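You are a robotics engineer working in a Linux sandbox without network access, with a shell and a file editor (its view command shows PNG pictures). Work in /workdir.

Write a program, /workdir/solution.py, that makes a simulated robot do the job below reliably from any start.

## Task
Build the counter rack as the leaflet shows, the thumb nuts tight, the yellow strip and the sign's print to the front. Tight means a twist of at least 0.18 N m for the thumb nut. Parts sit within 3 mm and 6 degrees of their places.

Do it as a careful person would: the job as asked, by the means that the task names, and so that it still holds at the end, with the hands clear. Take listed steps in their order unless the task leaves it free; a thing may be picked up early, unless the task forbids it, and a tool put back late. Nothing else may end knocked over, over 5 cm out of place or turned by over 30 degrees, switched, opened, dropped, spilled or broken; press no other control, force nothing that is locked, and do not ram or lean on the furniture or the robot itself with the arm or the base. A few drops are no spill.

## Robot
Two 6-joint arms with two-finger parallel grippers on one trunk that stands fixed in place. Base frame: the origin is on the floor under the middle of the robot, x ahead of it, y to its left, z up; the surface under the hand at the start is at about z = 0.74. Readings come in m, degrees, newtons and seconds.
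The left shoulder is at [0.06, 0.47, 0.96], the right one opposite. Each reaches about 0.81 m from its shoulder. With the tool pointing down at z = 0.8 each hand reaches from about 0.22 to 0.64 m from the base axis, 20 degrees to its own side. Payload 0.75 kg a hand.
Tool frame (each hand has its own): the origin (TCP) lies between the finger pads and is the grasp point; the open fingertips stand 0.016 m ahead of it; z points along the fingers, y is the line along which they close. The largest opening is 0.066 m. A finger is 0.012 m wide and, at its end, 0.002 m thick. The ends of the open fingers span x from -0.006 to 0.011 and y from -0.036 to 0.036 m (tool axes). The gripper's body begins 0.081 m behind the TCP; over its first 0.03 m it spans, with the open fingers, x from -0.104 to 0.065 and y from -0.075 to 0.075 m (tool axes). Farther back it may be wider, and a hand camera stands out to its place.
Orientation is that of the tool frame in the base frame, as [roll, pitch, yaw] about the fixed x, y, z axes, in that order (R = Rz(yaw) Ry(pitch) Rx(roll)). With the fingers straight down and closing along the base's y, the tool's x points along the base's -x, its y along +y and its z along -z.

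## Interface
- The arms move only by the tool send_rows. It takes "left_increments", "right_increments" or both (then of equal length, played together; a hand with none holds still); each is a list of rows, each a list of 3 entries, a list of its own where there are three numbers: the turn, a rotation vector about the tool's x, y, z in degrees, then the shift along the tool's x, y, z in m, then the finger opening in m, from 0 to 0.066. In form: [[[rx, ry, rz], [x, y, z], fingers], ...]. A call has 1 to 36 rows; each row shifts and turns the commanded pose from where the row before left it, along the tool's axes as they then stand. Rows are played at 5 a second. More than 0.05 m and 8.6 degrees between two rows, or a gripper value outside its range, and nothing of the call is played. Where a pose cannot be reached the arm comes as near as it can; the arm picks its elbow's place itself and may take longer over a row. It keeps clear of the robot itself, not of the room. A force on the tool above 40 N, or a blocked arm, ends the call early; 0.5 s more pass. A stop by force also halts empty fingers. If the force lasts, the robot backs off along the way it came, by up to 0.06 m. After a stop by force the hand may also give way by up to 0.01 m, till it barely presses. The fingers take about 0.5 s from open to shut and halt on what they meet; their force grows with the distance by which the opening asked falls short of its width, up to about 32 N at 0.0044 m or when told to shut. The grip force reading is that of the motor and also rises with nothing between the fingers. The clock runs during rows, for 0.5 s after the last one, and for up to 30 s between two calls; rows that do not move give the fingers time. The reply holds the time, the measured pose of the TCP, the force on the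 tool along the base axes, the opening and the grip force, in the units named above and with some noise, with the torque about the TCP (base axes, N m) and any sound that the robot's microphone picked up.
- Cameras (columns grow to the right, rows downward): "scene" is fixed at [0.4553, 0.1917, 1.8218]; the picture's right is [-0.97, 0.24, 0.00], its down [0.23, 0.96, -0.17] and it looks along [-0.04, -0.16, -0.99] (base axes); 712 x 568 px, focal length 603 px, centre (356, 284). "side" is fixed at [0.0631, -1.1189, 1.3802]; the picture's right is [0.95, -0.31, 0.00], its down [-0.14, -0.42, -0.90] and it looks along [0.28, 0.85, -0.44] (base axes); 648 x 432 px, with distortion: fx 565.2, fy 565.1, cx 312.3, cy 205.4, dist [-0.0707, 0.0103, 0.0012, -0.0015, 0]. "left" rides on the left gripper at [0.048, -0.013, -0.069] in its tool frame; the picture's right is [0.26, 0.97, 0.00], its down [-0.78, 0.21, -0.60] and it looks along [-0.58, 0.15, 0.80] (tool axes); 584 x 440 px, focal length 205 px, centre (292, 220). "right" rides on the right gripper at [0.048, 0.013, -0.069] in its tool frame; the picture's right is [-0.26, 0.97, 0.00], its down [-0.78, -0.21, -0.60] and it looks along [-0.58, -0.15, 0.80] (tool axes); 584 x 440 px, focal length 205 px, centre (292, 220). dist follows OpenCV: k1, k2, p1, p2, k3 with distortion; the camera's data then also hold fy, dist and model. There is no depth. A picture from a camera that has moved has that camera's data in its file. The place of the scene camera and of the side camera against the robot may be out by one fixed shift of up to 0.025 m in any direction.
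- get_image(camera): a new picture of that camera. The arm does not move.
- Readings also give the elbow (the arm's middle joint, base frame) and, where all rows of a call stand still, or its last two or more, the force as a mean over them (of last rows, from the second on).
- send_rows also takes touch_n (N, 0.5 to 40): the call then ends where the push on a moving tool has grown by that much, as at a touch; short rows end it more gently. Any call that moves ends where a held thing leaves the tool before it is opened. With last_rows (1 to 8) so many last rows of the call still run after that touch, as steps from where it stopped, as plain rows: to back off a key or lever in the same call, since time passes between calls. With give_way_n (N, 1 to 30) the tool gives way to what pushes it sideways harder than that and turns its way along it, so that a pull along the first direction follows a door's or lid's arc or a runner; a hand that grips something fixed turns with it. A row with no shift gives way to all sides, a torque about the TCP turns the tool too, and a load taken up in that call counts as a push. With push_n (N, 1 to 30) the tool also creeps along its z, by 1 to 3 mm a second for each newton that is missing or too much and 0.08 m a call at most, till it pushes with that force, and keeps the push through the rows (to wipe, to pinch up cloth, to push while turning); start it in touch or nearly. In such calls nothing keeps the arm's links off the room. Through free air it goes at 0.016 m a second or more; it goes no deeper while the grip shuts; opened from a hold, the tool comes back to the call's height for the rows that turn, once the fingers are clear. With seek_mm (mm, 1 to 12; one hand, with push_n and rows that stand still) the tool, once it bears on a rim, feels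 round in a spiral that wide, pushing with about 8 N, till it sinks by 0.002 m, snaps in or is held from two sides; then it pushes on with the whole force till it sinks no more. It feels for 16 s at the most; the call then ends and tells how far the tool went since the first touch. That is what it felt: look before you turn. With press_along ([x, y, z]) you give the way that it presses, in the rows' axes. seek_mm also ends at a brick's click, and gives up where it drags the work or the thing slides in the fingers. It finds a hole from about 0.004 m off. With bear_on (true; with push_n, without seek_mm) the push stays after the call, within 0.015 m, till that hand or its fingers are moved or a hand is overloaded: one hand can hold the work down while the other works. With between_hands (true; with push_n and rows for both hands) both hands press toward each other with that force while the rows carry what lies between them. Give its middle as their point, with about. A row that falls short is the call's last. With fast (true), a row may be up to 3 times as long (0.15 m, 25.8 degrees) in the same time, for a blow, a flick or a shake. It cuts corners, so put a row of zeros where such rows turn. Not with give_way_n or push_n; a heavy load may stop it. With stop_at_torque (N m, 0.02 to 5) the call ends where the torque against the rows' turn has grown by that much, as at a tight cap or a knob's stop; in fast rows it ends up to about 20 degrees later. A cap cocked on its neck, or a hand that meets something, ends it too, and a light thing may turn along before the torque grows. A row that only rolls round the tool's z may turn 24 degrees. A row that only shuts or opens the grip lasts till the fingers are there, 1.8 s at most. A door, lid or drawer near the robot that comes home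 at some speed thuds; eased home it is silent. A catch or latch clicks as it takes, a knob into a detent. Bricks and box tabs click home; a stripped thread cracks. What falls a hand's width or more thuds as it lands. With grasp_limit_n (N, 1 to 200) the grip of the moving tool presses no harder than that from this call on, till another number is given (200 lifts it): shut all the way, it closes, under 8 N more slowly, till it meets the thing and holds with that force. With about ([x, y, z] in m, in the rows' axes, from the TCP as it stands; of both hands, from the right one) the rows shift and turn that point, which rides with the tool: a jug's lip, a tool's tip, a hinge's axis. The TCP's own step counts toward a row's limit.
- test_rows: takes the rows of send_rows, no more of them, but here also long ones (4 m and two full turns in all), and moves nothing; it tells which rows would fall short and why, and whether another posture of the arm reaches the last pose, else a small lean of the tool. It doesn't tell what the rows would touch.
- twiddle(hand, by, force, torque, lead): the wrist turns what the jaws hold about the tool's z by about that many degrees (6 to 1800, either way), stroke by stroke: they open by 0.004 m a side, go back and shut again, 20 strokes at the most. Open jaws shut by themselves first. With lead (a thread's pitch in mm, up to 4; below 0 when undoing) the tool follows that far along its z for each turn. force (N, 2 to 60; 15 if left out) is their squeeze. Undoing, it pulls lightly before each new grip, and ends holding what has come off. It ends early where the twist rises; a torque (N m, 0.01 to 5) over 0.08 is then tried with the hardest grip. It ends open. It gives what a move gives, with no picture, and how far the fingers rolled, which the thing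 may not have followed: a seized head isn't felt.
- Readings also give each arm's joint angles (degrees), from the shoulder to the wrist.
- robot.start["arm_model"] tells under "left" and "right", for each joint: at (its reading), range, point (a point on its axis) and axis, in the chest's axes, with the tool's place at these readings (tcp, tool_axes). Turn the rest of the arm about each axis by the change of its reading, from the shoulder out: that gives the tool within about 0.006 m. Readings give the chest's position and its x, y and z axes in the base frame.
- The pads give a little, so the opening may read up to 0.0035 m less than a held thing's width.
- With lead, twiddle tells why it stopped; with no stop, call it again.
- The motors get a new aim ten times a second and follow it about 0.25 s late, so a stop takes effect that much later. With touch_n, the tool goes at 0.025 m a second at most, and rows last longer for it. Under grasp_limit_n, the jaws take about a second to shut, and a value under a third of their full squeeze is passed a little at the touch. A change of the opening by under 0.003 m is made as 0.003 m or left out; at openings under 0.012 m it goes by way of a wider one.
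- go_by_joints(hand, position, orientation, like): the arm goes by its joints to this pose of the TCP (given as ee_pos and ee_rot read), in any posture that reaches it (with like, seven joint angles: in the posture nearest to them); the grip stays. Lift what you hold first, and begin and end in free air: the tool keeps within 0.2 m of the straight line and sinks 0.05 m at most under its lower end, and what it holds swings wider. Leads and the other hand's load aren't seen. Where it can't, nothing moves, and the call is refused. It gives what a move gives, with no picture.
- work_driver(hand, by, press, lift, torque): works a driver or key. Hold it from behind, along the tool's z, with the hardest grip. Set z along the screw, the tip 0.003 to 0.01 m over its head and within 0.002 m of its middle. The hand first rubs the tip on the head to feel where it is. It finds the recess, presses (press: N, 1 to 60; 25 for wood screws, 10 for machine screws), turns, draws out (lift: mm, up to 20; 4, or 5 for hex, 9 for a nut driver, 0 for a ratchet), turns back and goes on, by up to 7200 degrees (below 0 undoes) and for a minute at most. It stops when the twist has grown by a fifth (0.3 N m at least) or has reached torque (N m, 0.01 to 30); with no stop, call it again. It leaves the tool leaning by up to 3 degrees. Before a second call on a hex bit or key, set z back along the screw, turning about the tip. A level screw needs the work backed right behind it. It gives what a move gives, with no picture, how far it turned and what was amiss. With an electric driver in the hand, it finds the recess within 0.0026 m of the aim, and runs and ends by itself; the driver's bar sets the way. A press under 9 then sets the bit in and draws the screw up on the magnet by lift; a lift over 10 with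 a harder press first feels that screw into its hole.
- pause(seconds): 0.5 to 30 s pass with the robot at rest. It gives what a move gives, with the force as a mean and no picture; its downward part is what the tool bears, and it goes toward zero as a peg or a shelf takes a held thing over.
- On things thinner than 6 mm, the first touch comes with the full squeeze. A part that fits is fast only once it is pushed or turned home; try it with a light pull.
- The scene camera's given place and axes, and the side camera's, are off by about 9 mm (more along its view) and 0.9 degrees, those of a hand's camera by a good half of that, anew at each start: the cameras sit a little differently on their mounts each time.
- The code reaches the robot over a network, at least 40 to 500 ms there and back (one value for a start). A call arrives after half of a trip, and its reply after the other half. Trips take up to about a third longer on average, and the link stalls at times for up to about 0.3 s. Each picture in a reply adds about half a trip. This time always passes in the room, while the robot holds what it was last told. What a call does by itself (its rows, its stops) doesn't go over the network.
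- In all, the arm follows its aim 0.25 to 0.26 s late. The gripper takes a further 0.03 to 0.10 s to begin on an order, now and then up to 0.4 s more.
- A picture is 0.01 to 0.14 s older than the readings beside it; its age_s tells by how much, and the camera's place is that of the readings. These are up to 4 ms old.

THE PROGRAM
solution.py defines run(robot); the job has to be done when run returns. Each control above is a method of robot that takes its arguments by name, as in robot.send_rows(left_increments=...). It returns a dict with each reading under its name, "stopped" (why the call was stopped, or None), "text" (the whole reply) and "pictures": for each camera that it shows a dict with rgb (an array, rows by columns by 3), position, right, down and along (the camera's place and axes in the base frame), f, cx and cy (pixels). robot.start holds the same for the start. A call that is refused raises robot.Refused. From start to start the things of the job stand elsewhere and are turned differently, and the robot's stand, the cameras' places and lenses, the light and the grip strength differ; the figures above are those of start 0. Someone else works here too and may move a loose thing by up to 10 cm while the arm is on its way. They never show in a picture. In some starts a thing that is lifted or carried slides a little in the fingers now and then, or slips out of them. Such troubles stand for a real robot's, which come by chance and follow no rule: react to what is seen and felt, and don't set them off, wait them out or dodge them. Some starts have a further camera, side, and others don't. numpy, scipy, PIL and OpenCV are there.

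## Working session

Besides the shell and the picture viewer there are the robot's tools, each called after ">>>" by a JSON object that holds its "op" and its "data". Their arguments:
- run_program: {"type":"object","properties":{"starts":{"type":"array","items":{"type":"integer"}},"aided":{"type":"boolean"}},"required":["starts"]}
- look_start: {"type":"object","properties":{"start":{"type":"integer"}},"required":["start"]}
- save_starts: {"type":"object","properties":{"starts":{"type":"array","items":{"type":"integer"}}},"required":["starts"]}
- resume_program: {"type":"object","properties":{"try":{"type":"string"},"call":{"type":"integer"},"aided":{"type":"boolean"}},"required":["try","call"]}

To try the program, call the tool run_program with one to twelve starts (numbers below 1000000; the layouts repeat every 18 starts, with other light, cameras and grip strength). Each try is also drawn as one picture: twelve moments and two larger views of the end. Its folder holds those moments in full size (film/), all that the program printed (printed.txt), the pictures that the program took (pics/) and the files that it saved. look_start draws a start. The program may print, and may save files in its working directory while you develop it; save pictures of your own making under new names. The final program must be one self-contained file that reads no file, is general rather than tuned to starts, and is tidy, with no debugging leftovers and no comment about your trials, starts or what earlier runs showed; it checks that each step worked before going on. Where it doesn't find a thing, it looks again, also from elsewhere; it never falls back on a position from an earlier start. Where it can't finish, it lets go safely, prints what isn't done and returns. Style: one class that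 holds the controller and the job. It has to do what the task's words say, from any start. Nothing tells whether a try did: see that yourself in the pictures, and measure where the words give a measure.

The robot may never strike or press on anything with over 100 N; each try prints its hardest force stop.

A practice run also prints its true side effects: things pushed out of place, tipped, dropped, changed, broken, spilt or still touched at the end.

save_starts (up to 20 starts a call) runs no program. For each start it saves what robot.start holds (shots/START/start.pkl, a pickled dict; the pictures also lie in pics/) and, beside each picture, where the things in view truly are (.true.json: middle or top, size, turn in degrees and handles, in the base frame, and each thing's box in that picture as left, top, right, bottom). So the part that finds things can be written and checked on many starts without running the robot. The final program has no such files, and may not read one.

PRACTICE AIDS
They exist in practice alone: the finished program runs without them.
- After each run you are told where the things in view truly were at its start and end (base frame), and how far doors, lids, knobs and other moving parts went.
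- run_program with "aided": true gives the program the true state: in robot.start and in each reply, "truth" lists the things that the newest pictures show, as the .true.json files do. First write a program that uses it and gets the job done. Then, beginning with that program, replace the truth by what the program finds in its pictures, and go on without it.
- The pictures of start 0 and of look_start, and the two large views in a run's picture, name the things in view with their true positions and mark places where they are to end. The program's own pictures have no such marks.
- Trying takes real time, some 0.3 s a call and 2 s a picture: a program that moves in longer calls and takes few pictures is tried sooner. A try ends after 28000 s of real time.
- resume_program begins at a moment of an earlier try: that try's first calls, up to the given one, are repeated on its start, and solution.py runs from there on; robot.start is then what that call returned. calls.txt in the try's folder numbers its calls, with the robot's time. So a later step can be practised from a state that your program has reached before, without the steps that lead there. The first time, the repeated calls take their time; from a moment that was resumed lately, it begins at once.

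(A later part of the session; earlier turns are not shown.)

```bash
cd /workdir/src; cat p6_survey.py p4_styles.py p0_head.py
```

```text
    # ---------------------------------------------------------------- finding things

    def of_kind(self, kind):
        return [part for part in self.parts if part.kind == kind]

    def with_load(self, part):
        return [part] + [other for other in self.parts if other.carrier is part]

    def shift_parts(self, parts, change):
        for part in parts:
            part.place = change @ part.place

    def find(self, parts, view, doubt, swivel, guess=None, sway=0, least=0.45):
        """Fits resting parts as one to a view; they may be this far (mm, degrees) from where they are expected."""
        guess = parts[0].place if guess is None else guess
        basis = combined(spread(guess, pose(guess[:3, 3]), (doubt, doubt, 1.5), (0.2, 0.2, swivel)),
                         spread(guess, guess @ shift(z=0.012), 0, (sway, 0, 0)))
        if parts[0].kind in FLAT:
            basis = combined(basis, spread(guess, view.camera, *view.doubt))
        found = locate(target(view, joined(parts), guess, basis, self.others(view.hand, parts)))
        found.seen = found.count >= 8 and found.share >= (least if found.count >= 15 else 0.7)
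        found.gone = found.share < 0.35 and found.count > 150 * found.share
        if not found.seen:
            found.place, found.doubt = guess, basis
        found.change = found.place @ inverse(parts[0].place)
        return found

    def sight(self, parts, view, doubt, swivel):
        """Measures resting parts and takes along what they carry or are fitted to."""
        found, main = self.find(parts, view, doubt, swivel), parts[0]
        self.shift_parts(self.with_load(self.base if main is self.pan and main.fitted else main), found.change)
        return found

    def overhead(self):
        picture = self.picture("scene")
        fix, doubt = (np.eye(4), (12, 0.3)) if self.scene_fix is None else (self.scene_fix, (3, 0.3))
        view = make_view(picture, fix @ camera_pose(picture))
        view.hand, view.doubt = None, doubt
        return view

    def overviews(self):
        """Views of the table: from the scene camera, and then, if more are wanted, from each hand."""
        for hand in HANDS:
            self.park(hand)
        yield self.overhead()
        for hand in HANDS[::-1]:
            for side in (0.3, 0.05):
                if self.arms[hand].held is None:
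                    self.travel(hand, pointing(hand, (0.36, side * SIDE[hand], 1.06), 0, 20 * DEG)
                                @ turn(2, -SIDE[hand] * np.pi / 4), OPEN)
                    yield self.look(hand)
            self.park(hand)

    def search_flat(self, part, view, taken):
        """The best fit of a flat thing with its load to the rectangles in a view that are like it."""
        top = self.pan if part is self.base and self.pan.fitted else part
        contrast, step, edge = FLAT[top.kind]
        plan, half = make_plan(view, TABLE + top.place[2, 3] - part.place[2, 3] + edge), part.solids[0].half[:2]
        fits = []
        while len(fits) < 6 and not any(found.share > 0.66 for found in fits):
            place = best_rectangle(plan, contrast, step, half, taken)
            taken = taken + footprint(place, half)
            fits += [self.find(self.with_load(part), view, 5, 2, guess) for guess in (place, place @ turn(2, np.pi))]
        return fits

    def spot_flats(self, parts, view):
        """Looks for flat things where they were, and else all over the view; gives those that aren't found."""
        fits = [[self.find(self.with_load(part), view, 6, 2)] if part.place[2, 3] > TABLE / 2 else [] for part in parts]
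        taken, missing = footprint(self.leaflet.place @ shift(y=0.15), (0.21, 0.15)), []
        for part, options in sorted(zip(parts, fits), key=lambda pair: not any(found.share > 0.66 for found in pair[1])):
            if not any(found.share > 0.66 for found in options):
                options += self.search_flat(part, view, taken)
            best = max(options, key=lambda found: found.merit)
            if best.share < 0.55:
                missing.append(part)
                continue
            self.shift_parts(self.with_load(part), level(best.place, TABLE) @ inverse(part.place))
            part.examined, taken = False, taken + footprint(part.place, part.solids[0].half)
        return missing

    def floor_at(self, view, pixel, above):
        """The spot on the table or on a flat thing that has something this far above it at a pixel."""
        spots = [on_plane(view, pixel, TABLE + above) - above * UP]
        for part in self.parts:
            if part.kind in FLAT:
                plate = part.solids[0].half
                spot = on_plane(view, pixel, part.place[2, 3] + 2 * plate[2] + above) - above * UP
                if (np.abs(apply(inverse(part.place), spot)) < plate)[:2].all():
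                    spots.append(spot)
        return max(spots, key=lambda spot: spot[2])

    def spot_nuts(self, view):
        """Takes red patches of a nut's size that nothing known accounts for to be the missing nuts."""
        eye = view.camera[:3, 3]
        for area, pixel in red_spots(view):
            spot = self.floor_at(view, pixel, NECK_HEIGHT)
            middle = spot + NECK_HEIGHT * UP
            size = np.sqrt(area) * norm(middle - eye) / view.focal
            known = solids_of(self.of_kind("nut") + [self.sign, self.leaflet])
            if (len(self.of_kind("nut")) < 4 and 0.015 < size < 0.05 and reachable_spot(spot)
                    and not hidden((middle + 0.02 * unit(middle - eye))[None], eye, known, 6 * MM)[0]):
                self.parts.append(make_part("nut", pose(spot)))

    def survey(self):
        """Finds the flat things with their loads, and the nuts that aren't known."""
        missing = [part for part in self.parts if part.kind in FLAT and not part.fitted
                   and all(arm.held is not part for arm in self.arms.values())]
        self.parts = [part for part in self.parts if part.kind != "nut" or part.examined or part.carrier]
        for view in self.overviews():
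            if view.hand is None:
                plan = make_plan(view, TABLE)
                self.table_edge, self.table_spots = table_edge(plan), table_spots(plan)
                self.leaflet.place = leaflet_place(plan, self.table_edge)
            missing = self.spot_flats(missing, view)
            self.spot_nuts(view)
            if not missing and len(self.of_kind("nut")) == 4:
                break
        if missing:
            raise RuntimeError("the %s isn't found" % missing[0].kind)

    def get_bearings(self):
        """Surveys the table, calibrates the hands on the base, and the scene camera after them."""
        self.scene_fix = None
        self.survey()
        surveyed, rest = self.base.place, without(self.parts, [self.base])
        self.calibrate(self.base)
        found = self.find([self.base], self.overhead(), 3, 1, surveyed)
        if not found.seen:
            raise RuntimeError("the base has been moved")
        self.scene_fix = inverse(found.change)
        self.shift_parts(rest, self.base.place @ inverse(surveyed))
        self.survey()

    def nearer_hand(self, part):
        return min(HANDS, key=lambda hand: norm(part.place[:3, 3] - SHOULDER[hand]))

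    def close_look(self, part, span, lean, aside=0):
        """A view of a part from the hand that is nearer to it."""
        hand, middle = self.nearer_hand(part), apply(part.place, part.points.mean(0))
        self.make_room(hand, middle)
        self.travel(hand, self.vantage(hand, middle, span, 0, lean, self.with_load(part), aside), OPEN)
        return self.look(hand)

    def examine(self, part):
        """Takes a close look at a flat thing or the sign, to measure it and to tell its front from its rear."""
        if part.examined:
            return
        parts, view = self.with_load(part), self.close_look(part, 0.22, 32)
        found = max((self.find(parts, view, 6, 2, part.place @ turn(2, yaw)) for yaw in (0, np.pi)),
                    key=lambda option: option.merit)
        if not found.seen:
            raise RuntimeError("the %s isn't where it was" % part.kind)
        self.shift_parts(parts, found.change)
        part.examined = True

    def examine_nut(self, nut):
        """Looks at a nut from above and from the side to learn how it lies."""
        if nut.examined:
            return
        views = [self.close_look(nut, 0.15, 8), self.close_look(nut, 0.15, 40, 50)]
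        middle, options = apply(nut.place, (0, 0, NUT_HEIGHT / 2)), []
        spot = self.floor_at(views[0], project(views[0], middle), NUT_HEIGHT / 2)
        for guess in resting_poses(spot, NUT_RADIUS, NUT_HEIGHT):
            centre = pose(apply(guess, (0, 0, NUT_HEIGHT / 2)))
            turns = (8, 8, 12) if abs(guess[2, 2]) < 0.5 else (0.5, 0.5, 0)
            fits = [locate(target(view, nut.outline, guess, spread(guess, centre, (5, 5, 2.5), turns),
                                  self.others(view.hand, [nut]))) for view in views]
            axes = [found.place[:3, 2] for found in fits]
            options.append((sum(found.share for found in fits) - angle_between(*axes) - 0.1 * (turns[0] > 1),
                            blend(fits[0].place, fits[1].place, 0.5)))
        score, place = max(options, key=lambda option: option[0])
        if score < 0.9:
            self.parts = without(self.parts, [nut])
            raise RuntimeError("a nut isn't where it was")
        nut.place, nut.examined = place, True


def nut_grip(lean):
    """The grip on a nut's head or, coming from its open end, on its neck; the lean is in degrees."""
    return gripping((0, 0, 0.024 if abs(lean) < 110 else 0.006), 0, lean * DEG)


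def tipped(angles, height):
    """Turns about the x axis at a height."""
    return np.array([shift(z=height) @ turn(0, angle * DEG) @ shift(z=-height) for angle in angles])


# How each part is handled: its grips with their costs; the turns that leave it the same, and those that it
# may be taken in; the fingers' opening; the height from which it is viewed and to which it is lifted; its
# play in the fingers (mm, degrees); its feet, and how high they are above their seats when they enter.
AS_IT_IS = np.eye(4)[None]
ROUND = np.array([turn(2, angle * DEG) for angle in range(0, 360, 15)])
NUT_GRIP = gripping((PINCH[0], 0, NUT_HEAD))
SEARCH = [(0, 0)] * 2 + [(1.8 * MM * np.cos(k * DEG), 1.8 * MM * np.sin(k * DEG)) for k in (0, 180, 60, 240, 120, 300)]
SLOT_SEARCH = [(0, y * MM) for y in (0, 1.5, -1.5, 3, -3, 4.5, -4.5)]
ALONG_PADS = np.array([1, 0, 1, 0, 1, 0])
SLIDES = [(0, 1)] + [(drop * MM, np.array([3, 1, 3, 2, 3, 1])) for drop in (-6, 0, 6, 12, 18)]
SOCKET_GRIP, SOCKET_OPENING, LEDGE = 0.029, 0.044, SLOT_Y - SLOT_HALF[1]
STYLES = {
    "guard": SimpleNamespace(
        grips=[(0, gripping((0, 0, GUARD_BAR), yaw, lean * DEG, roll * DEG) @ shift(z=0.004))
               for yaw in (0, np.pi) for lean in (0, -10, 10) for roll in (0, -6, 6, -12, 12)],
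        spins=AS_IT_IS, takes=AS_IT_IS, width=2 * WIRE, opening=0.024, hover=0.07, lift=0.04, play=((2, 0.5, 1), (0.8, 1, 0.8)),
        feet=np.array([(x, 0, 0) for x, _ in PEGS]), entry=PEG_TOP - SEAT),
    "post": SimpleNamespace(
        grips=[(0, gripping((0, 0, 0.102 - max(0, lean - 38) * MM), 0, lean * DEG)) for lean in range(0, 70, 5)],
        spins=ROUND, takes=ROUND, width=2 * POST_RADIUS, opening=0.038, hover=0.06, lift=0.03, play=((1, 0.4, 1), (1, 1.5, 0.5)),
        feet=np.zeros((1, 3)), entry=SOCKET_TOP - SEAT),
    "pan": SimpleNamespace(
        grips=[(0, gripping((0, (LEDGE + HALF_DEPTH) / 2, 0.0135), yaw, lean * DEG))
               for yaw in (0, np.pi) for lean in (0, -8, 8, -16, 16, -24, 24, -32, 32, -40, 40)],
        spins=AS_IT_IS, takes=tipped((0, 5, -5, 10), 0), width=HALF_DEPTH - LEDGE, opening=0.034, hover=0.08, lift=0.05,
        play=((2, 1, 2), (5, 2, 1.5)), feet=np.array([(x, y, 0) for x, y in SOCKETS]),
        entry=POST_TOP - POST_SHOULDER),
    "nut": SimpleNamespace(
        grips=[(0.2 * (lean < 0), nut_grip(lean)) for lean in range(-175, 181, 5)],
        spins=ROUND, takes=ROUND, width=2 * NUT_RADIUS, opening=0.042, hover=0.05, lift=0.014, play=((1.5, 0.5, 1), (1.5, 2, 0.5)),
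        feet=np.zeros((1, 3)), entry=0.004),
    "sign": SimpleNamespace(
        grips=[(10 * abs(x), gripping((x, 0, 0.06), yaw, lean * DEG))
               for x in (0, -0.03, 0.03) for yaw in (0, np.pi) for lean in (0, -12, 12, -24, 24, -34, 34)],
        spins=AS_IT_IS, takes=tipped((0, -4, 4, -8, 8, -11, 11), 0.01), width=SIGN_THICKNESS, opening=0.034, hover=0.06, lift=0.035,
        play=((2, 0.5, 1.5), (0.7, 1.5, 0.6)), feet=np.array([(-SIGN_HALF, 0, 0), (SIGN_HALF, 0, 0)]),
        entry=SLOT_TOP - PAN_FLOOR),
}
STYLES["pan"].takes = shift(y=HALF_DEPTH) @ STYLES["pan"].takes @ shift(y=-HALF_DEPTH)


def tilt_of(place):
    return angle_between(place[:3, 2], UP)


def flat_side_up(place):
    """The same round part, spun so that its y axis is level."""
    return place @ turn(2, heading(place[2, :2])) if tilt_of(place) > 10 * DEG else place


def resting_poses(spot, radius, height):
    """The ways in which a round part may rest at a spot: upright, on its head, or on its side."""
    lying = [pose(spot + radius * UP) @ turn(2, yaw * DEG) @ turn(1, -np.pi / 2) @ shift(z=-height / 2)
             for yaw in range(0, 360, 30)]
    return [pose(spot), pose(spot + height * UP) @ turn(0, np.pi)] + lying
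"""Builds the counter rack: guard, posts, top pan, thumb nuts and sign, in the leaflet's order.

Poses are 4x4 matrices, lengths metres and angles radians. A part's own frame has x along its
length, y towards its rear and z up, with the origin in the middle of its underside.
"""
from functools import partial
from itertools import dropwhile, product, takewhile
from types import SimpleNamespace

import cv2
import numpy as np
from numpy.linalg import inv as inverse
from scipy.optimize import least_squares
from scipy.spatial.transform import Rotation

MM = 1e-3
DEG = np.pi / 180
UP = np.array([0.0, 0.0, 1.0])
TABLE = 0.74

# The arms.
HANDS = ("left", "right")
OTHER = {"left": "right", "right": "left"}
SIDE = {"left": 1, "right": -1}
SHOULDER = {hand: np.array([0.06, 0.47 * SIDE[hand], 0.96]) for hand in HANDS}
UPPER_ARM = np.array([0.05955, 0.0, 0.3])
FOREARM = 0.3
HAND_LENGTH = 0.1997
REACH = 0.592
JOINT_LOW = np.array([-170, -100, 13, -168, 10, -168]) * DEG
JOINT_HIGH = np.array([170, 68, 165, 168, 120, 168]) * DEG
STIFFNESS = np.array([43.0, 106.0, 140.0, 10.0, 37.0, 10.0])
OPEN = 0.066
LENS = np.array([0.048, 0.0, -0.069])
PINCH = np.array([0.003, 0.0, 0.008])

# Colour contrasts, as weights on the logarithms of red, green and blue.
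BRIGHT = np.array([1.0, 1.0, 1.0]) / 3
BLUE = np.array([-1.0, 0.0, 1.0])
RED = np.array([1.0, -1.0, 0.0])
YELLOW = np.array([0.0, 1.0, -1.0])
ANY = np.zeros(3)
# By how many pixels all edges of an outline may seem to lie inside or outside it.
EDGE_BIAS = 0.3
```

```bash
cd /workdir/src; cat p2_vision.py
```

```text
# An outline is an array of edge samples: point, direction along the edge, direction across it,
# and the contrast that rises in that direction (ANY where its sign isn't known).

def line(start, end, inward, contrast, spacing=4 * MM):
    start, end = np.array(start, float), np.array(end, float)
    count = max(3, int(norm(end - start) / spacing))
    points = start + (np.arange(count)[:, None] + 0.5) / count * (end - start)
    return np.hstack([points, np.tile(np.r_[unit(end - start), inward, contrast], (count, 1))])


def ring(centre, radius, contrast, count=24):
    angles = (np.arange(count) + 0.5) * 2 * np.pi / count
    out = np.c_[np.cos(angles), np.sin(angles), np.zeros(count)]
    return np.hstack([centre + radius * out, np.cross(UP, out), -out, np.tile(contrast, (count, 1))])


def rectangle(centre, half_x, half_y, contrast, spacing=5 * MM):
    corners = centre + np.array([[-1, -1, 0], [1, -1, 0], [1, 1, 0], [-1, 1, 0]]) * [half_x, half_y, 0]
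    return np.vstack([line(a, b, np.cross(UP, unit(b - a)), contrast, spacing)
                      for a, b in zip(corners, np.roll(corners, -1, 0))])


def rod(start, end, radius, eye, contrast, spacing=4 * MM):
    """The two sides of a round bar as seen from the eye."""
    start, end = np.array(start, float), np.array(end, float)
    axis = unit(end - start)
    towards = eye - start - (eye - start) @ axis * axis
    near = min(radius / norm(towards), 0.99)
    sides = []
    for sign in (1, -1):
        out = near * unit(towards) + sign * np.sqrt(1 - near ** 2) * np.cross(axis, unit(towards))
        sides.append(line(start + radius * out, end + radius * out, -out, contrast, spacing))
    return np.vstack(sides)


def facing(samples, eye):
    """Which samples lie on a side that is turned to the eye."""
    return ((eye - samples[:, :3]) * samples[:, 6:9]).sum(1) < 0


def placed(matrix, samples):
    rotation = matrix[:3, :3].T
    return np.hstack([apply(matrix, samples[:, :3]), samples[:, 3:6] @ rotation,
                      samples[:, 6:9] @ rotation, samples[:, 9:]])


def box(centre, half):
    return SimpleNamespace(frame=pose(centre), half=np.array(half, float), round=False)


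def drum(x, y, low, high, radius):
    return SimpleNamespace(frame=shift(x, y, (low + high) / 2),
                           half=np.array([radius, radius, (high - low) / 2]), round=True)


def moved(matrix, solids):
    return [SimpleNamespace(frame=matrix @ s.frame, half=s.half, round=s.round) for s in solids]


def hidden(points, eye, solids, margin=-0.4 * MM):
    """Which points lie behind one of the solids."""
    result = np.zeros(len(points), bool)
    for solid in solids:
        local, half = inverse(solid.frame), solid.half + margin
        start = apply(local, eye)
        ray = apply(local, points) - start + 1e-12
        first, last = (-half - start) / ray, (half - start) / ray
        enter, leave = np.minimum(first, last).max(1), np.maximum(first, last).min(1)
        if solid.round:
            square = (ray[:, :2] ** 2).sum(1)
            middle = -(ray[:, :2] @ start[:2]) / square
            chord = middle ** 2 - (start[:2] @ start[:2] - half[0] ** 2) / square
            root = np.sqrt(np.maximum(chord, 0))
            enter, leave = np.maximum(enter, middle - root), np.minimum(leave, middle + root)
        result |= np.maximum(enter, 0) < np.minimum(leave, 1)
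    return result


def camera_pose(picture):
    axes = np.array([picture["right"], picture["down"], picture["along"]]).T
    return pose(picture["position"], Rotation.from_matrix(axes).as_matrix())


def make_view(picture, camera):
    rgb = np.asarray(picture["rgb"])
    tone = np.log(cv2.GaussianBlur(rgb.astype(np.float32), (0, 0), 0.6) + 40)
    return SimpleNamespace(rgb=rgb, tone=tone, camera=camera, focal=picture["f"], slopes={},
                           centre=np.array([picture["cx"], picture["cy"]]) - 0.5,
                           free=np.ones(rgb.shape[:2], bool))


def project(view, points):
    local = apply(inverse(view.camera), points)
    return view.focal * local[..., :2] / np.maximum(local[..., 2:], 1e-3) + view.centre


def rays(view, pixels):
    pixels = np.asarray(pixels, float)
    local = np.concatenate([(pixels - view.centre) / view.focal, np.ones(pixels.shape[:-1] + (1,))], -1)
    return unit(local @ view.camera[:3, :3].T)


def on_plane(view, pixels, height):
    ray, eye = rays(view, pixels), view.camera[:3, 3]
    return eye + ray * ((height - eye[2]) / np.minimum(ray[..., 2:], -1e-3))


def sample(image, pixels):
    pixels = np.asarray(pixels, np.float32)
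    return cv2.remap(image, pixels[..., 0], pixels[..., 1], cv2.INTER_LINEAR, borderMode=cv2.BORDER_REPLICATE)


def in_sight(view, pixels):
    height, width = view.free.shape
    u, v = np.clip(np.round(pixels), -1, 9999).astype(int).T
    inside = (u > 2) & (u < width - 3) & (v > 2) & (v < height - 3)
    return inside & view.free[np.clip(v, 0, height - 1), np.clip(u, 0, width - 1)]


def edges_in(view, outline, place, solids=()):
    """The outline's unhidden samples, with their pixels and their normals in the picture."""
    eye = view.camera[:3, 3]
    samples = placed(place, outline(apply(inverse(place), eye)))
    samples = samples[~hidden(samples[:, :3], eye, solids, MM)]
    points = samples[:, :3]
    pixels = project(view, points)
    along = unit(project(view, points + 1e-4 * samples[:, 3:6]) - pixels)
    normals = along[:, ::-1] * [1, -1]
    inward = project(view, points + 1e-4 * samples[:, 6:9]) - pixels
    normals *= np.where((inward * normals).sum(1) < 0, -1, 1)[:, None]
    return samples, pixels, normals


def response(change, contrast):
    return np.where(contrast.any(-1), (change * contrast).sum(-1), norm(change) / np.sqrt(3))


def find_edges(view, pixels, normals, contrasts, width):
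    """Looks along each normal for the best edge of the right kind; gives offsets and strengths."""
    steps = np.arange(-np.ceil(width) - 1, np.ceil(width) + 1.01, 0.5)
    across = pixels[:, None] + steps[:, None] * normals[:, None]
    along = normals[:, None, ::-1] * [1, -1]
    profile = sum(sample(view.tone, across + k * along) for k in (-1, 0, 1)) / 3
    strength = response(profile[:, 2:] - profile[:, :-2], contrasts[:, None])
    before, peak, after = strength[:, :-2], strength[:, 1:-1], strength[:, 2:]
    score = peak * ((peak >= before) & (peak > after)) * np.exp(-0.75 * (steps[2:-2] / width) ** 2)
    best = np.arange(len(pixels)), score.argmax(1)
    curve = np.minimum(before[best] - 2 * peak[best] + after[best], -1e-9)
    offsets = steps[2:-2][best[1]] + np.clip(0.25 * (before[best] - after[best]) / curve, -0.5, 0.5)
    return offsets, np.where(score[best] > 0, peak[best], 0)


def adjoint(place, frame):
    """Converts twists of a frame into twists of a pose that moves with it."""
    relative = inverse(place) @ frame
    rotation, offset = relative[:3, :3], relative[:3, 3]
    return np.block([[rotation, np.cross(offset, rotation.T).T], [np.zeros((3, 3)), rotation]])


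def spread(place, frame, shifts, turns):
    """Uncertainty of a pose (mm and degrees, in the axes of a frame) as twists in the pose's own frame."""
    return adjoint(place, frame) * np.r_[np.broadcast_to(shifts, 3) * MM, np.broadcast_to(turns, 3) * DEG]


def combined(*bases):
    """Independent uncertainties as one, in six columns."""
    axes, sizes, _ = np.linalg.svd(np.hstack(bases), full_matrices=False)
    return axes * sizes


def slope(view, scale):
    if scale not in view.slopes:
        smooth = cv2.GaussianBlur(view.tone, (0, 0), scale)
        change = np.stack([cv2.Sobel(smooth, -1, 1, 0), cv2.Sobel(smooth, -1, 0, 1)], 2) * (0.3 * scale)
        change[~view.free] = change[[0, -1]] = change[:, [0, -1]] = 0
        view.slopes[scale] = change
    return view.slopes[scale]


def target(view, outline, place, basis, solids=()):
    """An outline to be looked for in a view; the basis turns the unknowns of a fit into a twist of its pose."""
    return SimpleNamespace(view=view, outline=outline, place=place, basis=basis, solids=solids)


def seek(targets, scales=(4, 3, 2, 1.5, 1), tries=1000):
    """Coarse alignment of outlines: a random search that narrows in on the strongest edges."""
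    rng = np.random.default_rng(0)
    size = targets[0].basis.shape[1]
    best, middle, cover = np.zeros(size), np.zeros(size), np.eye(size)
    for scale in scales:
        draws = rng.multivariate_normal(middle, cover, tries)
        draws[0] = best
        score = -0.25 * (draws ** 2).sum(1)
        for item in targets:
            view, twists = item.view, draws @ item.basis.T
            rotations = Rotation.from_rotvec(twists[:, 3:]).as_matrix().transpose(0, 2, 1)
            guess = item.place @ from_twist(twists[0])
            samples, pixels, normals = edges_in(view, item.outline, guess, item.solids)
            near = np.flatnonzero((np.abs(pixels - view.centre) < view.centre + 20).all(1))
            near = near[::1 + len(near) // 300]
            points = apply(inverse(guess), samples[near, :3]) @ rotations + twists[:, None, :3]
            cells = np.clip(project(view, apply(item.place, points)) + 0.5, 0, np.array(view.free.shape[::-1]) - 1)
            change = slope(view, scale)[cells[..., 1].astype(int), cells[..., 0].astype(int)]
            across = np.einsum("knac,na->knc", change, normals[near])
            score += np.tanh(response(across, samples[near, 9:]) / 0.2).sum(1)
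        elite = draws[np.argsort(-score)[:tries // 40]]
        best, middle, cover = elite[0], elite.mean(0), 1.5 * np.cov(elite.T) + 1e-3 * np.eye(size)
    return best


def match_edges(item, state, width):
    """Matches an outline with the edges near it.

    Gives its pose, what the edges tell about a twist of that pose (an information matrix and a pull),
    how many samples are visible and how many of them have found their edge.
    """
    view, place = item.view, item.place @ from_twist(item.basis @ state)
    match = SimpleNamespace(place=place, information=np.zeros((6, 6)), pull=np.zeros(6), visible=0, count=0)
    samples, pixels, normals = edges_in(view, item.outline, place, item.solids)
    seen = in_sight(view, pixels)
    if seen.any():
        samples, pixels, normals = samples[seen], pixels[seen], normals[seen]
        offsets, strength = find_edges(view, pixels, normals, samples[:, 9:], width)
        local = apply(inverse(place), samples[:, :3])
        rates = np.array([((project(view, apply(place @ from_twist(step), local)) - pixels) * normals).sum(1)
                          for step in np.eye(6) * 1e-6]).T / 1e-6
        grain = np.hypot(0.32, 0.25 * MM * view.focal / norm(samples[:, :3] - view.camera[:3, 3]))
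        noise = np.maximum(grain, width / 4)
        length = np.minimum(norm(project(view, samples[:, :3] + 2 * MM * samples[:, 3:6]) - pixels) / 1.5, 1)
        weight = length * np.clip(strength / 0.06, 0, 1) ** 2 / (noise * (1 + (offsets / noise) ** 2)) ** 2
        swell = rates.T @ weight / (weight.sum() + 1 / EDGE_BIAS ** 2)
        match.information = rates.T @ (rates * weight[:, None]) - np.outer(swell, rates.T @ weight)
        match.pull = rates.T @ (weight * offsets) - swell * (weight @ offsets)
        match.visible, match.count = len(samples), int(((np.abs(offsets) < 2.2 * grain) & (strength > 0.025)).sum())
    return match


def fit(targets, start, widths=(4, 3, 2, 2, 1.5, 1.5)):
    """Fine alignment of outlines with the edges in their views.

    The pose, the information and the doubt that remains are those of the first outline.
    """
    state = start.copy()
    for width in widths:
        matches = [match_edges(item, state, width) for item in targets]
        sureness, pull = np.eye(len(state)), -state
        for item, match in zip(targets, matches):
            sureness += item.basis.T @ match.information @ item.basis
            pull += item.basis.T @ match.pull
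        state += np.linalg.solve(sureness, pull)
    first, (sizes, axes) = targets[0], np.linalg.eigh(sureness)
    count, visible = sum(match.count for match in matches), max(sum(match.visible for match in matches), 1)
    return SimpleNamespace(place=first.place @ from_twist(first.basis @ state), information=matches[0].information,
                           doubt=first.basis @ axes * 2 / np.sqrt(np.maximum(sizes, 1) + 3), state=state,
                           strain=norm(state), count=count, share=count / visible, merit=count ** 2 / visible)


def locate(*targets):
    """The better of a fit from the expected poses and one from a coarse search round them."""
    starts = np.zeros(targets[0].basis.shape[1]), seek(targets)
    return max((fit(targets, start) for start in starts), key=lambda found: found.count - found.strain ** 2)
```

```bash
cd /workdir/src; cat p5_control.py
```

```text
class RackBuilder:
    """Controls both arms, measures with the cameras and does the job."""

    def __init__(self, robot):
        self.robot = robot
        self.reading = robot.start
        self.arms = {}
        for hand in HANDS:
            self.arms[hand] = SimpleNamespace(grip=OPEN, offset=np.zeros(6), rated_mount=None, mount=None,
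                                              held=None, hold=None, grasp=None)
            self.lose_aim(hand)
        self.scene_fix = self.table_edge = self.table_spots = self.watcher = self.watched = self.rack_doubt = None
        self.reserved = []
        self.base, self.pan, self.leaflet, post_board, sign_board = self.parts = [
            make_part(kind, np.eye(4)) for kind in ("base", "pan", "leaflet", "post board", "sign board")]
        self.guard = make_part("guard", shift(0, STAND_Y, BOARD), sign_board)
        self.sign = make_part("sign", shift(0, HOLDER_Y, BOARD), sign_board)
        self.parts += [self.guard, self.sign] + [make_part("post", shift(x, y, BOARD), post_board) for x, y in CUPS]

    # ---------------------------------------------------------------- readings

    def read_pose(self, hand):
        rotation = Rotation.from_euler("xyz", self.reading[hand + "_ee_rot"], degrees=True)
        return pose(self.reading[hand + "_ee_pos"], rotation.as_matrix())

    def read_joints(self, hand):
        return backward(hand, self.read_pose(hand))

    def joints(self, hand):
        return self.read_joints(hand) + self.arms[hand].offset

    def tool(self, hand):
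        return forward(hand, self.joints(hand))

    def opening(self, hand):
        return self.reading[hand + "_opening"]

    # ---------------------------------------------------------------- moving

    def rows_to(self, hand, aim, pieces):
        """Rows that take the commanded pose to these joint aims, rounded as the robot rounds them."""
        arm, rows = self.arms[hand], []
        for left in range(pieces, 0, -1):
            step = to_twist(inverse(arm.command) @ forward(hand, aim)) / left
            turning, shifting = np.round(step[3:] / DEG, 2), np.round(step[:3], 4)
            rows.append([turning.tolist(), shifting.tolist(), arm.grip])
            arm.command = arm.command @ from_twist(np.r_[shifting, turning * DEG])
        arm.aim = np.array(aim)
        return rows

    def rows_along(self, aims):
        """Rows that take one or both arms through lists of joint aims."""
        rows = {hand: [] for hand in aims}
        for targets in zip(*aims.values()):
            steps = np.array([to_twist(inverse(self.arms[hand].command) @ forward(hand, aim))
                              for hand, aim in zip(aims, targets)])
            pieces = 1 + int(max(norm(steps[:, :3]).max() / 0.049, norm(steps[:, 3:]).max() / (8.4 * DEG)))
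            for hand, aim in zip(aims, targets):
                rows[hand] += self.rows_to(hand, aim, pieces)
        return rows

    def rows_still(self, hand, count, opening=None):
        """Rows that leave the arm at rest and may open or shut the fingers."""
        arm = self.arms[hand]
        arm.grip = arm.grip if opening is None else opening
        return [[[0, 0, 0], [0, 0, 0], arm.grip]] * count

    def rows_roll(self, hand, angle, step):
        """Rows that only roll the tool, in steps of at most this size."""
        arm, count = self.arms[hand], 1 + int(abs(angle) / step)
        degrees = round(float(angle / count / DEG), 2)
        rolled = np.eye(6)[5] * count * degrees * DEG
        arm.command, arm.aim, arm.goal = arm.command @ turn(2, rolled[5]), arm.aim + rolled, arm.goal + rolled
        return [[[0, 0, degrees], [0, 0, 0], arm.grip]] * count

    def send(self, rows, **options):
        """Plays each hand's rows and tells whether they got to their end; a stop not asked for is a fault."""
        for first in range(0, max(map(len, rows.values())), 36):
            chunk, played = {hand + "_increments": part[first:first + 36] for hand, part in rows.items()}, False
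            try:
                self.reading = self.robot.send_rows(**chunk, **options)
                stop = self.reading["stopped"] or ""
                played = not stop and not any("out of reach" in key for key in self.reading)
            finally:
                for hand in () if played else rows:
                    self.lose_aim(hand)
            if "left the tool" in stop:
                for hand in rows:
                    if hand + " hand" in stop or len(rows) == 1:
                        self.lose_part(hand)
            if stop and not ("stop_at_torque" in options and "torque" in stop):
                raise RuntimeError(stop)
            if not played:
                return False
        return True

    def play(self, aims, rest=0):
        return self.send({hand: rows + self.rows_still(hand, rest) for hand, rows in self.rows_along(aims).items()})

    def lose_aim(self, hand):
        """After a call that left the commanded pose unknown, takes it to be where the arm rests."""
        arm = self.arms[hand]
        arm.goal, arm.way, arm.bias, arm.aim_known = self.joints(hand), np.zeros(6), np.zeros(6), False
        arm.aim = self.aim_for(hand, arm.goal)
        arm.command = forward(hand, arm.aim)

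    def regain_aim(self, hand):
        """Lets the robot's own planner take up the aim, which makes the commanded pose known again."""
        arm = self.arms[hand]
        angles = Rotation.from_matrix(arm.command[:3, :3]).as_euler("xyz", degrees=True)
        self.reading = self.robot.go_by_joints(hand=hand, position=arm.command[:3, 3].tolist(),
                                               orientation=angles.tolist())
        arm.aim_known = not self.reading["stopped"]

    def aim_for(self, hand, q):
        arm = self.arms[hand]
        return q - arm.offset + lag(q, arm.way) + arm.bias

    def aims_along(self, paths, speed):
        """Aims for paths of true joint angles, easing in and out and leading each joint by its friction."""
        effort = 1e-9
        for hand, path in paths.items():
            tools = [forward(hand, q) for q in path]
            steps = np.array([to_twist(inverse(a) @ b) for a, b in zip(tools, tools[1:])])
            effort = np.maximum(effort, np.maximum(norm(steps[:, :3]) / (0.2 * speed), norm(steps[:, 3:]) / (8 * DEG)))
        done = np.r_[0, np.cumsum(effort)]
        count = int(done[-1]) + 3
        pace = np.minimum(1, np.minimum(np.arange(1, count + 1) / 2, np.arange(count, 0, -1) / 3))
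        aims = {hand: [] for hand in paths}
        for hand, path in paths.items():
            arm = self.arms[hand]
            for mark in np.cumsum(pace) / pace.sum() * done[-1]:
                q = np.array([np.interp(mark, done, column) for column in np.transpose(path)])
                arm.way = np.clip(arm.way + (q - arm.goal) / (0.06 * DEG), -1, 1)
                arm.goal = q
                aims[hand].append(self.aim_for(hand, q))
        return aims

    def follow(self, paths, speed=0.2, rest=1):
        return self.play(self.aims_along(paths, speed), rest)

    def planned(self, hand):
        """The pose that the tool was last sent to."""
        return forward(hand, self.arms[hand].goal)

    def straight(self, hand, goal):
        start = self.planned(hand)
        count = 2 + int(norm(to_twist(inverse(start) @ goal) * [1, 1, 1, 0.15, 0.15, 0.15]) / 0.01)
        return [backward(hand, blend(start, goal, share)) for share in np.linspace(0, 1, count)]

    def move(self, hand, goal, speed=0.08, rest=1):
        return self.follow({hand: self.straight(hand, goal)}, speed, rest)

    def rise(self, hand, height, speed=0.08):
        self.move(hand, self.raised(hand, self.planned(hand), self.planned(hand)[2, 3] + height), speed)

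    def settle(self, hand, goal, point=PINCH, across=0.7 * MM, angle=0.8 * DEG):
        """Brings a point of the tool frame to where the goal has it.

        The joints stick, so small nudges don't work. The arm backs off upwards and comes again with
        every joint turning, which repeats well, and takes the last miss into account.
        """
        arm, q = self.arms[hand], backward(hand, goal)
        weights = 1 / np.array([across, across, 2 * MM, angle, angle, angle])
        rates = jacobian(hand, q, apply(goal, point)) * weights[:, None]
        run = q - backward(hand, self.raised(hand, goal, goal[2, 3] + 0.008))
        limit = (3 if arm.held else 1.2) * DEG

        def miss(target):
            tool = self.tool(hand)
            return np.r_[apply(target, point) - apply(tool, point), to_twist(target @ inverse(tool))[3:]] * weights

        for attempt in range(6):
            error = miss(goal)
            if max(norm(error[:2]), abs(error[2]), norm(error[3:])) < 1 + 0.15 * attempt:
                if norm(q - arm.goal) > 1e-6:
                    arm.bias, arm.goal = arm.bias + arm.goal - q, q
                return True
            way = np.where(np.abs(run) > 0.1 * DEG, np.sign(run), np.where(arm.way < 0, -1, 1))
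            step = np.linalg.solve(rates.T @ rates + np.eye(6) / DEG ** 2, rates.T @ miss(self.planned(hand)))
            arm.bias = np.clip(arm.bias + (0.9 if attempt < 2 else 0.6) * step * (arm.way == way), -limit, limit)
            start = q - way * np.maximum(np.abs(run), 0.45 * DEG)
            aims = [aim for leg in ([arm.goal, start], [start, q]) for aim in self.aims_along({hand: leg}, 0.03)[hand]]
            if not self.play({hand: aims}, rest=2):
                break
        return False

    def pressing_aim(self, hand, force):
        """The aim that leads the joints by as much as makes the tool press with this force."""
        arm = self.arms[hand]
        lead = jacobian(hand, arm.goal, self.planned(hand)[:3, 3])[:3].T @ force / STIFFNESS
        return arm.goal - arm.offset + lag(arm.goal, np.clip(lead / (0.3 * DEG), -1, 1)) + arm.bias + lead

    def relax(self, hand):
        """Takes the aim back to where the arm stands, so that it presses no more."""
        arm = self.arms[hand]
        arm.goal, arm.way = self.joints(hand), np.zeros(6)
        self.play({hand: np.linspace(arm.aim, self.aim_for(hand, arm.goal), 4)[1:]})

    def set_grip(self, hand, opening):
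        self.send({hand: self.rows_still(hand, 2, opening)})

    # ---------------------------------------------------------------- keeping clear

    def others(self, hand, ignore):
        """The solids of the trunk, the wall beside the table, all parts but these and the hands but this one."""
        for holder, arm in self.arms.items():
            if arm.held:
                arm.held.place = self.tool(holder) @ arm.hold
        hands = [other for other in HANDS if other != hand and other not in ignore]
        return (TRUNK_SOLIDS + moved(self.leaflet.place, WALL_SOLIDS) + solids_of(without(self.parts, ignore))
                + self.reserved + [solid for other in hands for solid in arm_solids(other, self.tool(other))])

    def clearances(self, hand, tools, opening, ignore=(), loaded=True):
        """How far the hand, with what it holds, is from everything else at each of these poses."""
        arm, points = self.arms[hand], hand_points(opening)
        if arm.held and loaded:
            points = np.vstack([points, apply(arm.hold, arm.held.points)])
        swept = np.vstack([part for tool in tools for part in (apply(tool, points), forearm_points(hand, tool))])
        gaps = distances(swept, TABLE_SOLIDS + self.others(hand, [arm.held, *ignore]), 0.05).reshape(len(tools), -1)
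        return (gaps - np.r_[0.04 * np.clip(-points[:, 2], 0, 0.1), np.zeros(len(FOREARM_POINTS))]).min(1)

    def raised(self, hand, tool, height):
        """The pose lifted to a height and drawn towards the shoulder as far as the reach demands."""
        lifted = shift(z=max(0, height - tool[2, 3])) @ tool
        wrist = to_wrist(hand, lifted)
        reach = np.clip(norm(to_wrist(hand, tool)), REACH - 0.01, REACH + 3 * MM)
        excess = norm(wrist[:2]) - np.sqrt(max(reach ** 2 - wrist[2] ** 2, 0.01))
        return shift(*(-max(excess, 0) * unit(wrist[:2]))) @ lifted

    def route(self, hand, start, goal, height):
        up, down = ([backward(hand, self.raised(hand, tool, z))
                     for z in np.linspace(tool[2, 3], height, 1 + max(0, int((height - tool[2, 3]) / 0.01)))]
                    for tool in (start, goal))
        count = 2 + int(np.abs(up[-1] - down[-1]).max() / (3 * DEG))
        return np.clip(up + list(np.linspace(up[-1], down[-1], count)) + down[::-1], JOINT_LOW - DEG, JOINT_HIGH + DEG)

    def best_route(self, hand, goal, opening, ignore=()):
        """The lowest route that keeps clear of everything known, and by how much it falls short of that."""
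        start, routes = self.planned(hand), []
        for height in np.r_[0, np.arange(min(start[2, 3], goal[2, 3]) + 0.02, 1.12, 0.02)]:
            path = self.route(hand, start, goal, height)
            tools = np.array([forward(hand, q) for q in path])
            gaps = self.clearances(hand, tools, opening, ignore)
            # Near its ends a route may pass closer to things, as far as the ends themselves do.
            needed = np.min([max(gaps[end], 0) - 3 * MM + 0.4 * norm(tools[:, :2, 3] - tools[end, :2, 3])
                             + 0.04 * norm(tools[:, :3, 0] - tools[end, :3, 0]) for end in (0, -1)], 0)
            needed[:4] = np.minimum(needed[:4], gaps[0] - 3 * MM)
            routes.append(((np.minimum(needed, 0.025) - gaps).max(), path))
            if routes[-1][0] <= 0:
                break
        return min(routes, key=lambda route: route[0])

    def travel(self, hand, goal, grip=None, rest=2, other_stays=False):
        """Goes to a pose through free air; the other hand makes way if need be, unless it has to stay."""
        arm, opening = self.arms[hand], max(self.opening(hand), grip or 0)
        lack, path = self.best_route(hand, goal, opening)
        if lack > 0 and not other_stays and self.park(OTHER[hand], other_stays=True):
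            lack, path = self.best_route(hand, goal, opening)
        if lack > 0.012:
            raise RuntimeError("the %s hand has no clear way" % hand)
        if not arm.aim_known:
            self.regain_aim(hand)
        if not arm.held:
            arm.bias = np.zeros(6)
        arm.grip = arm.grip if grip is None else grip
        if not self.follow({hand: path}, rest=rest):
            raise RuntimeError("the %s arm fell short on its way" % hand)

    def park(self, hand, other_stays=False):
        """Takes a hand out to its side; tells whether it had to move."""
        options = [pointing(hand, (0.3, y * SIDE[hand], 1.05), np.pi) for y in (0.66, 0.6, 0.54, 0.48)]
        aside = options[np.argmax(np.minimum(self.clearances(hand, options, OPEN, HANDS), 0.045))]
        away = norm(aside[:3, 3] - self.tool(hand)[:3, 3]) > 0.04
        if away:
            self.travel(hand, aside, rest=0, other_stays=other_stays)
        return away

    def make_room(self, hand, spot):
        """Parks the other hand if it is near a spot where this one is to work."""
        if norm((self.tool(OTHER[hand])[:3, 3] - spot)[:2]) < 0.36:
            self.park(OTHER[hand])

    # ---------------------------------------------------------------- seeing

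    def picture(self, camera):
        return self.robot.get_image(camera=camera)["pictures"][camera]

    def look(self, hand, doubt=(1.5, 0.3)):
        """A view from a hand's camera, with the camera and the tool at their true poses within a doubt."""
        arm, picture = self.arms[hand], self.picture(hand)
        if arm.rated_mount is None:
            arm.mount = arm.rated_mount = inverse(self.read_pose(hand)) @ camera_pose(picture)
        joints = backward(hand, camera_pose(picture) @ inverse(arm.rated_mount))
        tool = forward(hand, joints + arm.offset)
        view = make_view(picture, tool @ arm.mount)
        view.hand, view.joints, view.tool, view.opening, view.doubt = hand, joints, tool, self.opening(hand), doubt
        mask_fingers(view, tool, view.opening)
        return view

    def vantage(self, hand, points, span, yaw=0, lean=0, ignore=(), aside=0, around=()):
        """A clear pose from which the hand's camera sees all the points, with what is around them in its picture.

        It comes as near as it can to this distance, heading (from the shoulder's side) and lean, in degrees.
        """
        points = np.reshape(points, (-1, 3))
        framed = np.vstack([points, np.reshape(around, (-1, 3))])
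        centre, screens = framed.mean(0), self.others(hand, ignore)
        inward = heading(SHOULDER[hand] - centre) + aside * DEG
        options = grid((0, 0.03, 0.06, 0.1, 0.14), (0, 30, -30, 60, -60, 90, -90, 180), np.arange(0, 80, 8),
                       (0, 20, -20, 40, -40, 65, -65))
        costs = np.abs(options - [0, 0, lean, 0]) @ [30, 1 / 40, 1 / 12, 1 / 45]
        for farther, spin, tilt, swing in options[np.argsort(costs, kind="stable")]:
            spot = LENS + (span + farther) * np.array([-0.16, 0, 1])
            tool = (pose(centre) @ turn(2, inward + swing * DEG) @ turn(1, tilt * DEG)
                    @ turn(2, (yaw + spin - swing) * DEG) @ turn(0, np.pi) @ pose(-spot))
            x, y, z = (apply(inverse(tool), framed) - LENS).T
            if ((x < 0.14 * z) & (x > -0.5 * z) & (np.abs(y) < 0.6 * z)).all() and reachable(hand, tool, REACH - 0.012):
                eye = apply(tool, LENS)
                covered = (hidden(points + 0.016 * unit(eye - points), eye, screens).any()
                           or hidden(framed, eye, TRUNK_SOLIDS, 0.015).any())
                if not covered and self.clearances(hand, [tool], OPEN, [h for h in ignore if h in HANDS]) > 0.025:
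                    return tool
        raise RuntimeError("the %s hand can't get a view" % hand)

    def find_mount(self, view):
        """Finds from the fingers' outline how the camera sits on the hand."""
        arm = self.arms[view.hand]
        view.camera, view.free = arm.rated_mount, np.ones_like(view.free)
        fingers = [target(view, lambda eye: finger_outline(view.opening), np.eye(4),
                          spread(np.eye(4), arm.rated_mount, 5, 0.35))]
        found = fit(fingers, seek(fingers, scales=(10, 7, 5, 3, 2, 1.5)))
        if found.share < 0.6:
            raise RuntimeError("the %s fingers aren't seen" % view.hand)
        arm.mount = inverse(found.place) @ arm.rated_mount
        arm.fingers = (arm.mount, found.information)
        view.camera, view.slopes = view.tool @ arm.mount, {}
        mask_fingers(view, view.tool, view.opening)

    def solve_offsets(self, base, sightings):
        """Fits joint offsets, camera mounts and the base's place to views of the base; gives the misfits."""
        def root(information, floor):
            return np.linalg.inv(np.linalg.cholesky(np.linalg.inv(information + np.eye(6)) + floor @ floor.T))

        def unpack(x):
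            for i, hand in enumerate(HANDS):
                arm = self.arms[hand]
                arm.offset = x[12 * i:12 * i + 6]
                if arm.rated_mount is not None:
                    arm.mount = arm.rated_mount @ from_twist(x[12 * i + 6:12 * i + 12])
            base.place = shift(*x[24:27]) @ first @ turn(2, x[27])

        def residuals(x):
            unpack(x)
            terms = [weight @ to_twist(inverse(seen) @ inverse(forward(hand, q + self.arms[hand].offset)
                                                               @ self.arms[hand].mount) @ base.place)
                     for (hand, q, seen, _), weight in zip(sightings, weights)]
            terms += [weight @ to_twist(self.arms[hand].fingers[0] @ inverse(self.arms[hand].mount))
                      for hand, weight in finger_weights.items()]
            return np.r_[np.ravel(terms), x / scale]

        first = level(base.place, TABLE)
        scale = np.r_[np.tile(np.r_[[1.5 * DEG] * 6, [5 * MM] * 3, [0.35 * DEG] * 3], 2), 0.02, 0.02, 0.001, 0.1]
        weights = [root(information, spread(seen, np.eye(4), 0.5, 0.1)) for _, _, seen, information in sightings]
        finger_weights = {hand: root(self.arms[hand].fingers[1], spread(np.eye(4), np.eye(4), 0.3, 0.15))
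                          for hand in {sighting[0] for sighting in sightings}}
        solution = least_squares(residuals, np.zeros(28), x_scale=scale, loss="soft_l1", f_scale=2)
        return norm(residuals(solution.x)[:6 * len(sightings)].reshape(-1, 6))

    def calibrate(self, base):
        """Views the base from several sides with each hand to learn where the hands truly are."""
        sightings = []
        for hand in HANDS:
            for k, (roll, span, tilt) in enumerate(((0, 0.27, 0), (70, 0.22, 0), (140, 0.25, 16), (-90, 0.24, 8))):
                self.travel(hand, self.vantage(hand, base.place[:3, 3], span, SIDE[hand] * roll, tilt, [base]), OPEN)
                view = self.look(hand)
                if k == 0:
                    self.find_mount(view)
                doubt = (10, 2.2) if k == 0 else (5, 1.2)
                basis = np.hstack([spread(base.place, view.camera, *doubt),
                                   spread(base.place, base.place, (doubt[0], doubt[0], 0), (0, 0, doubt[1]))])
                found = locate(target(view, base.outline, base.place, basis, self.others(hand, [base])))
                if found.share > 0.45 and found.count > 80:
                    sightings.append((hand, view.joints, inverse(view.camera) @ found.place, found.information))
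                    self.solve_offsets(base, sightings)
                    self.arms[hand].goal = self.joints(hand)
            self.park(hand)
            if sum(sighting[0] == hand for sighting in sightings) < 3:
                raise RuntimeError("the %s hand doesn't see the base" % hand)
```

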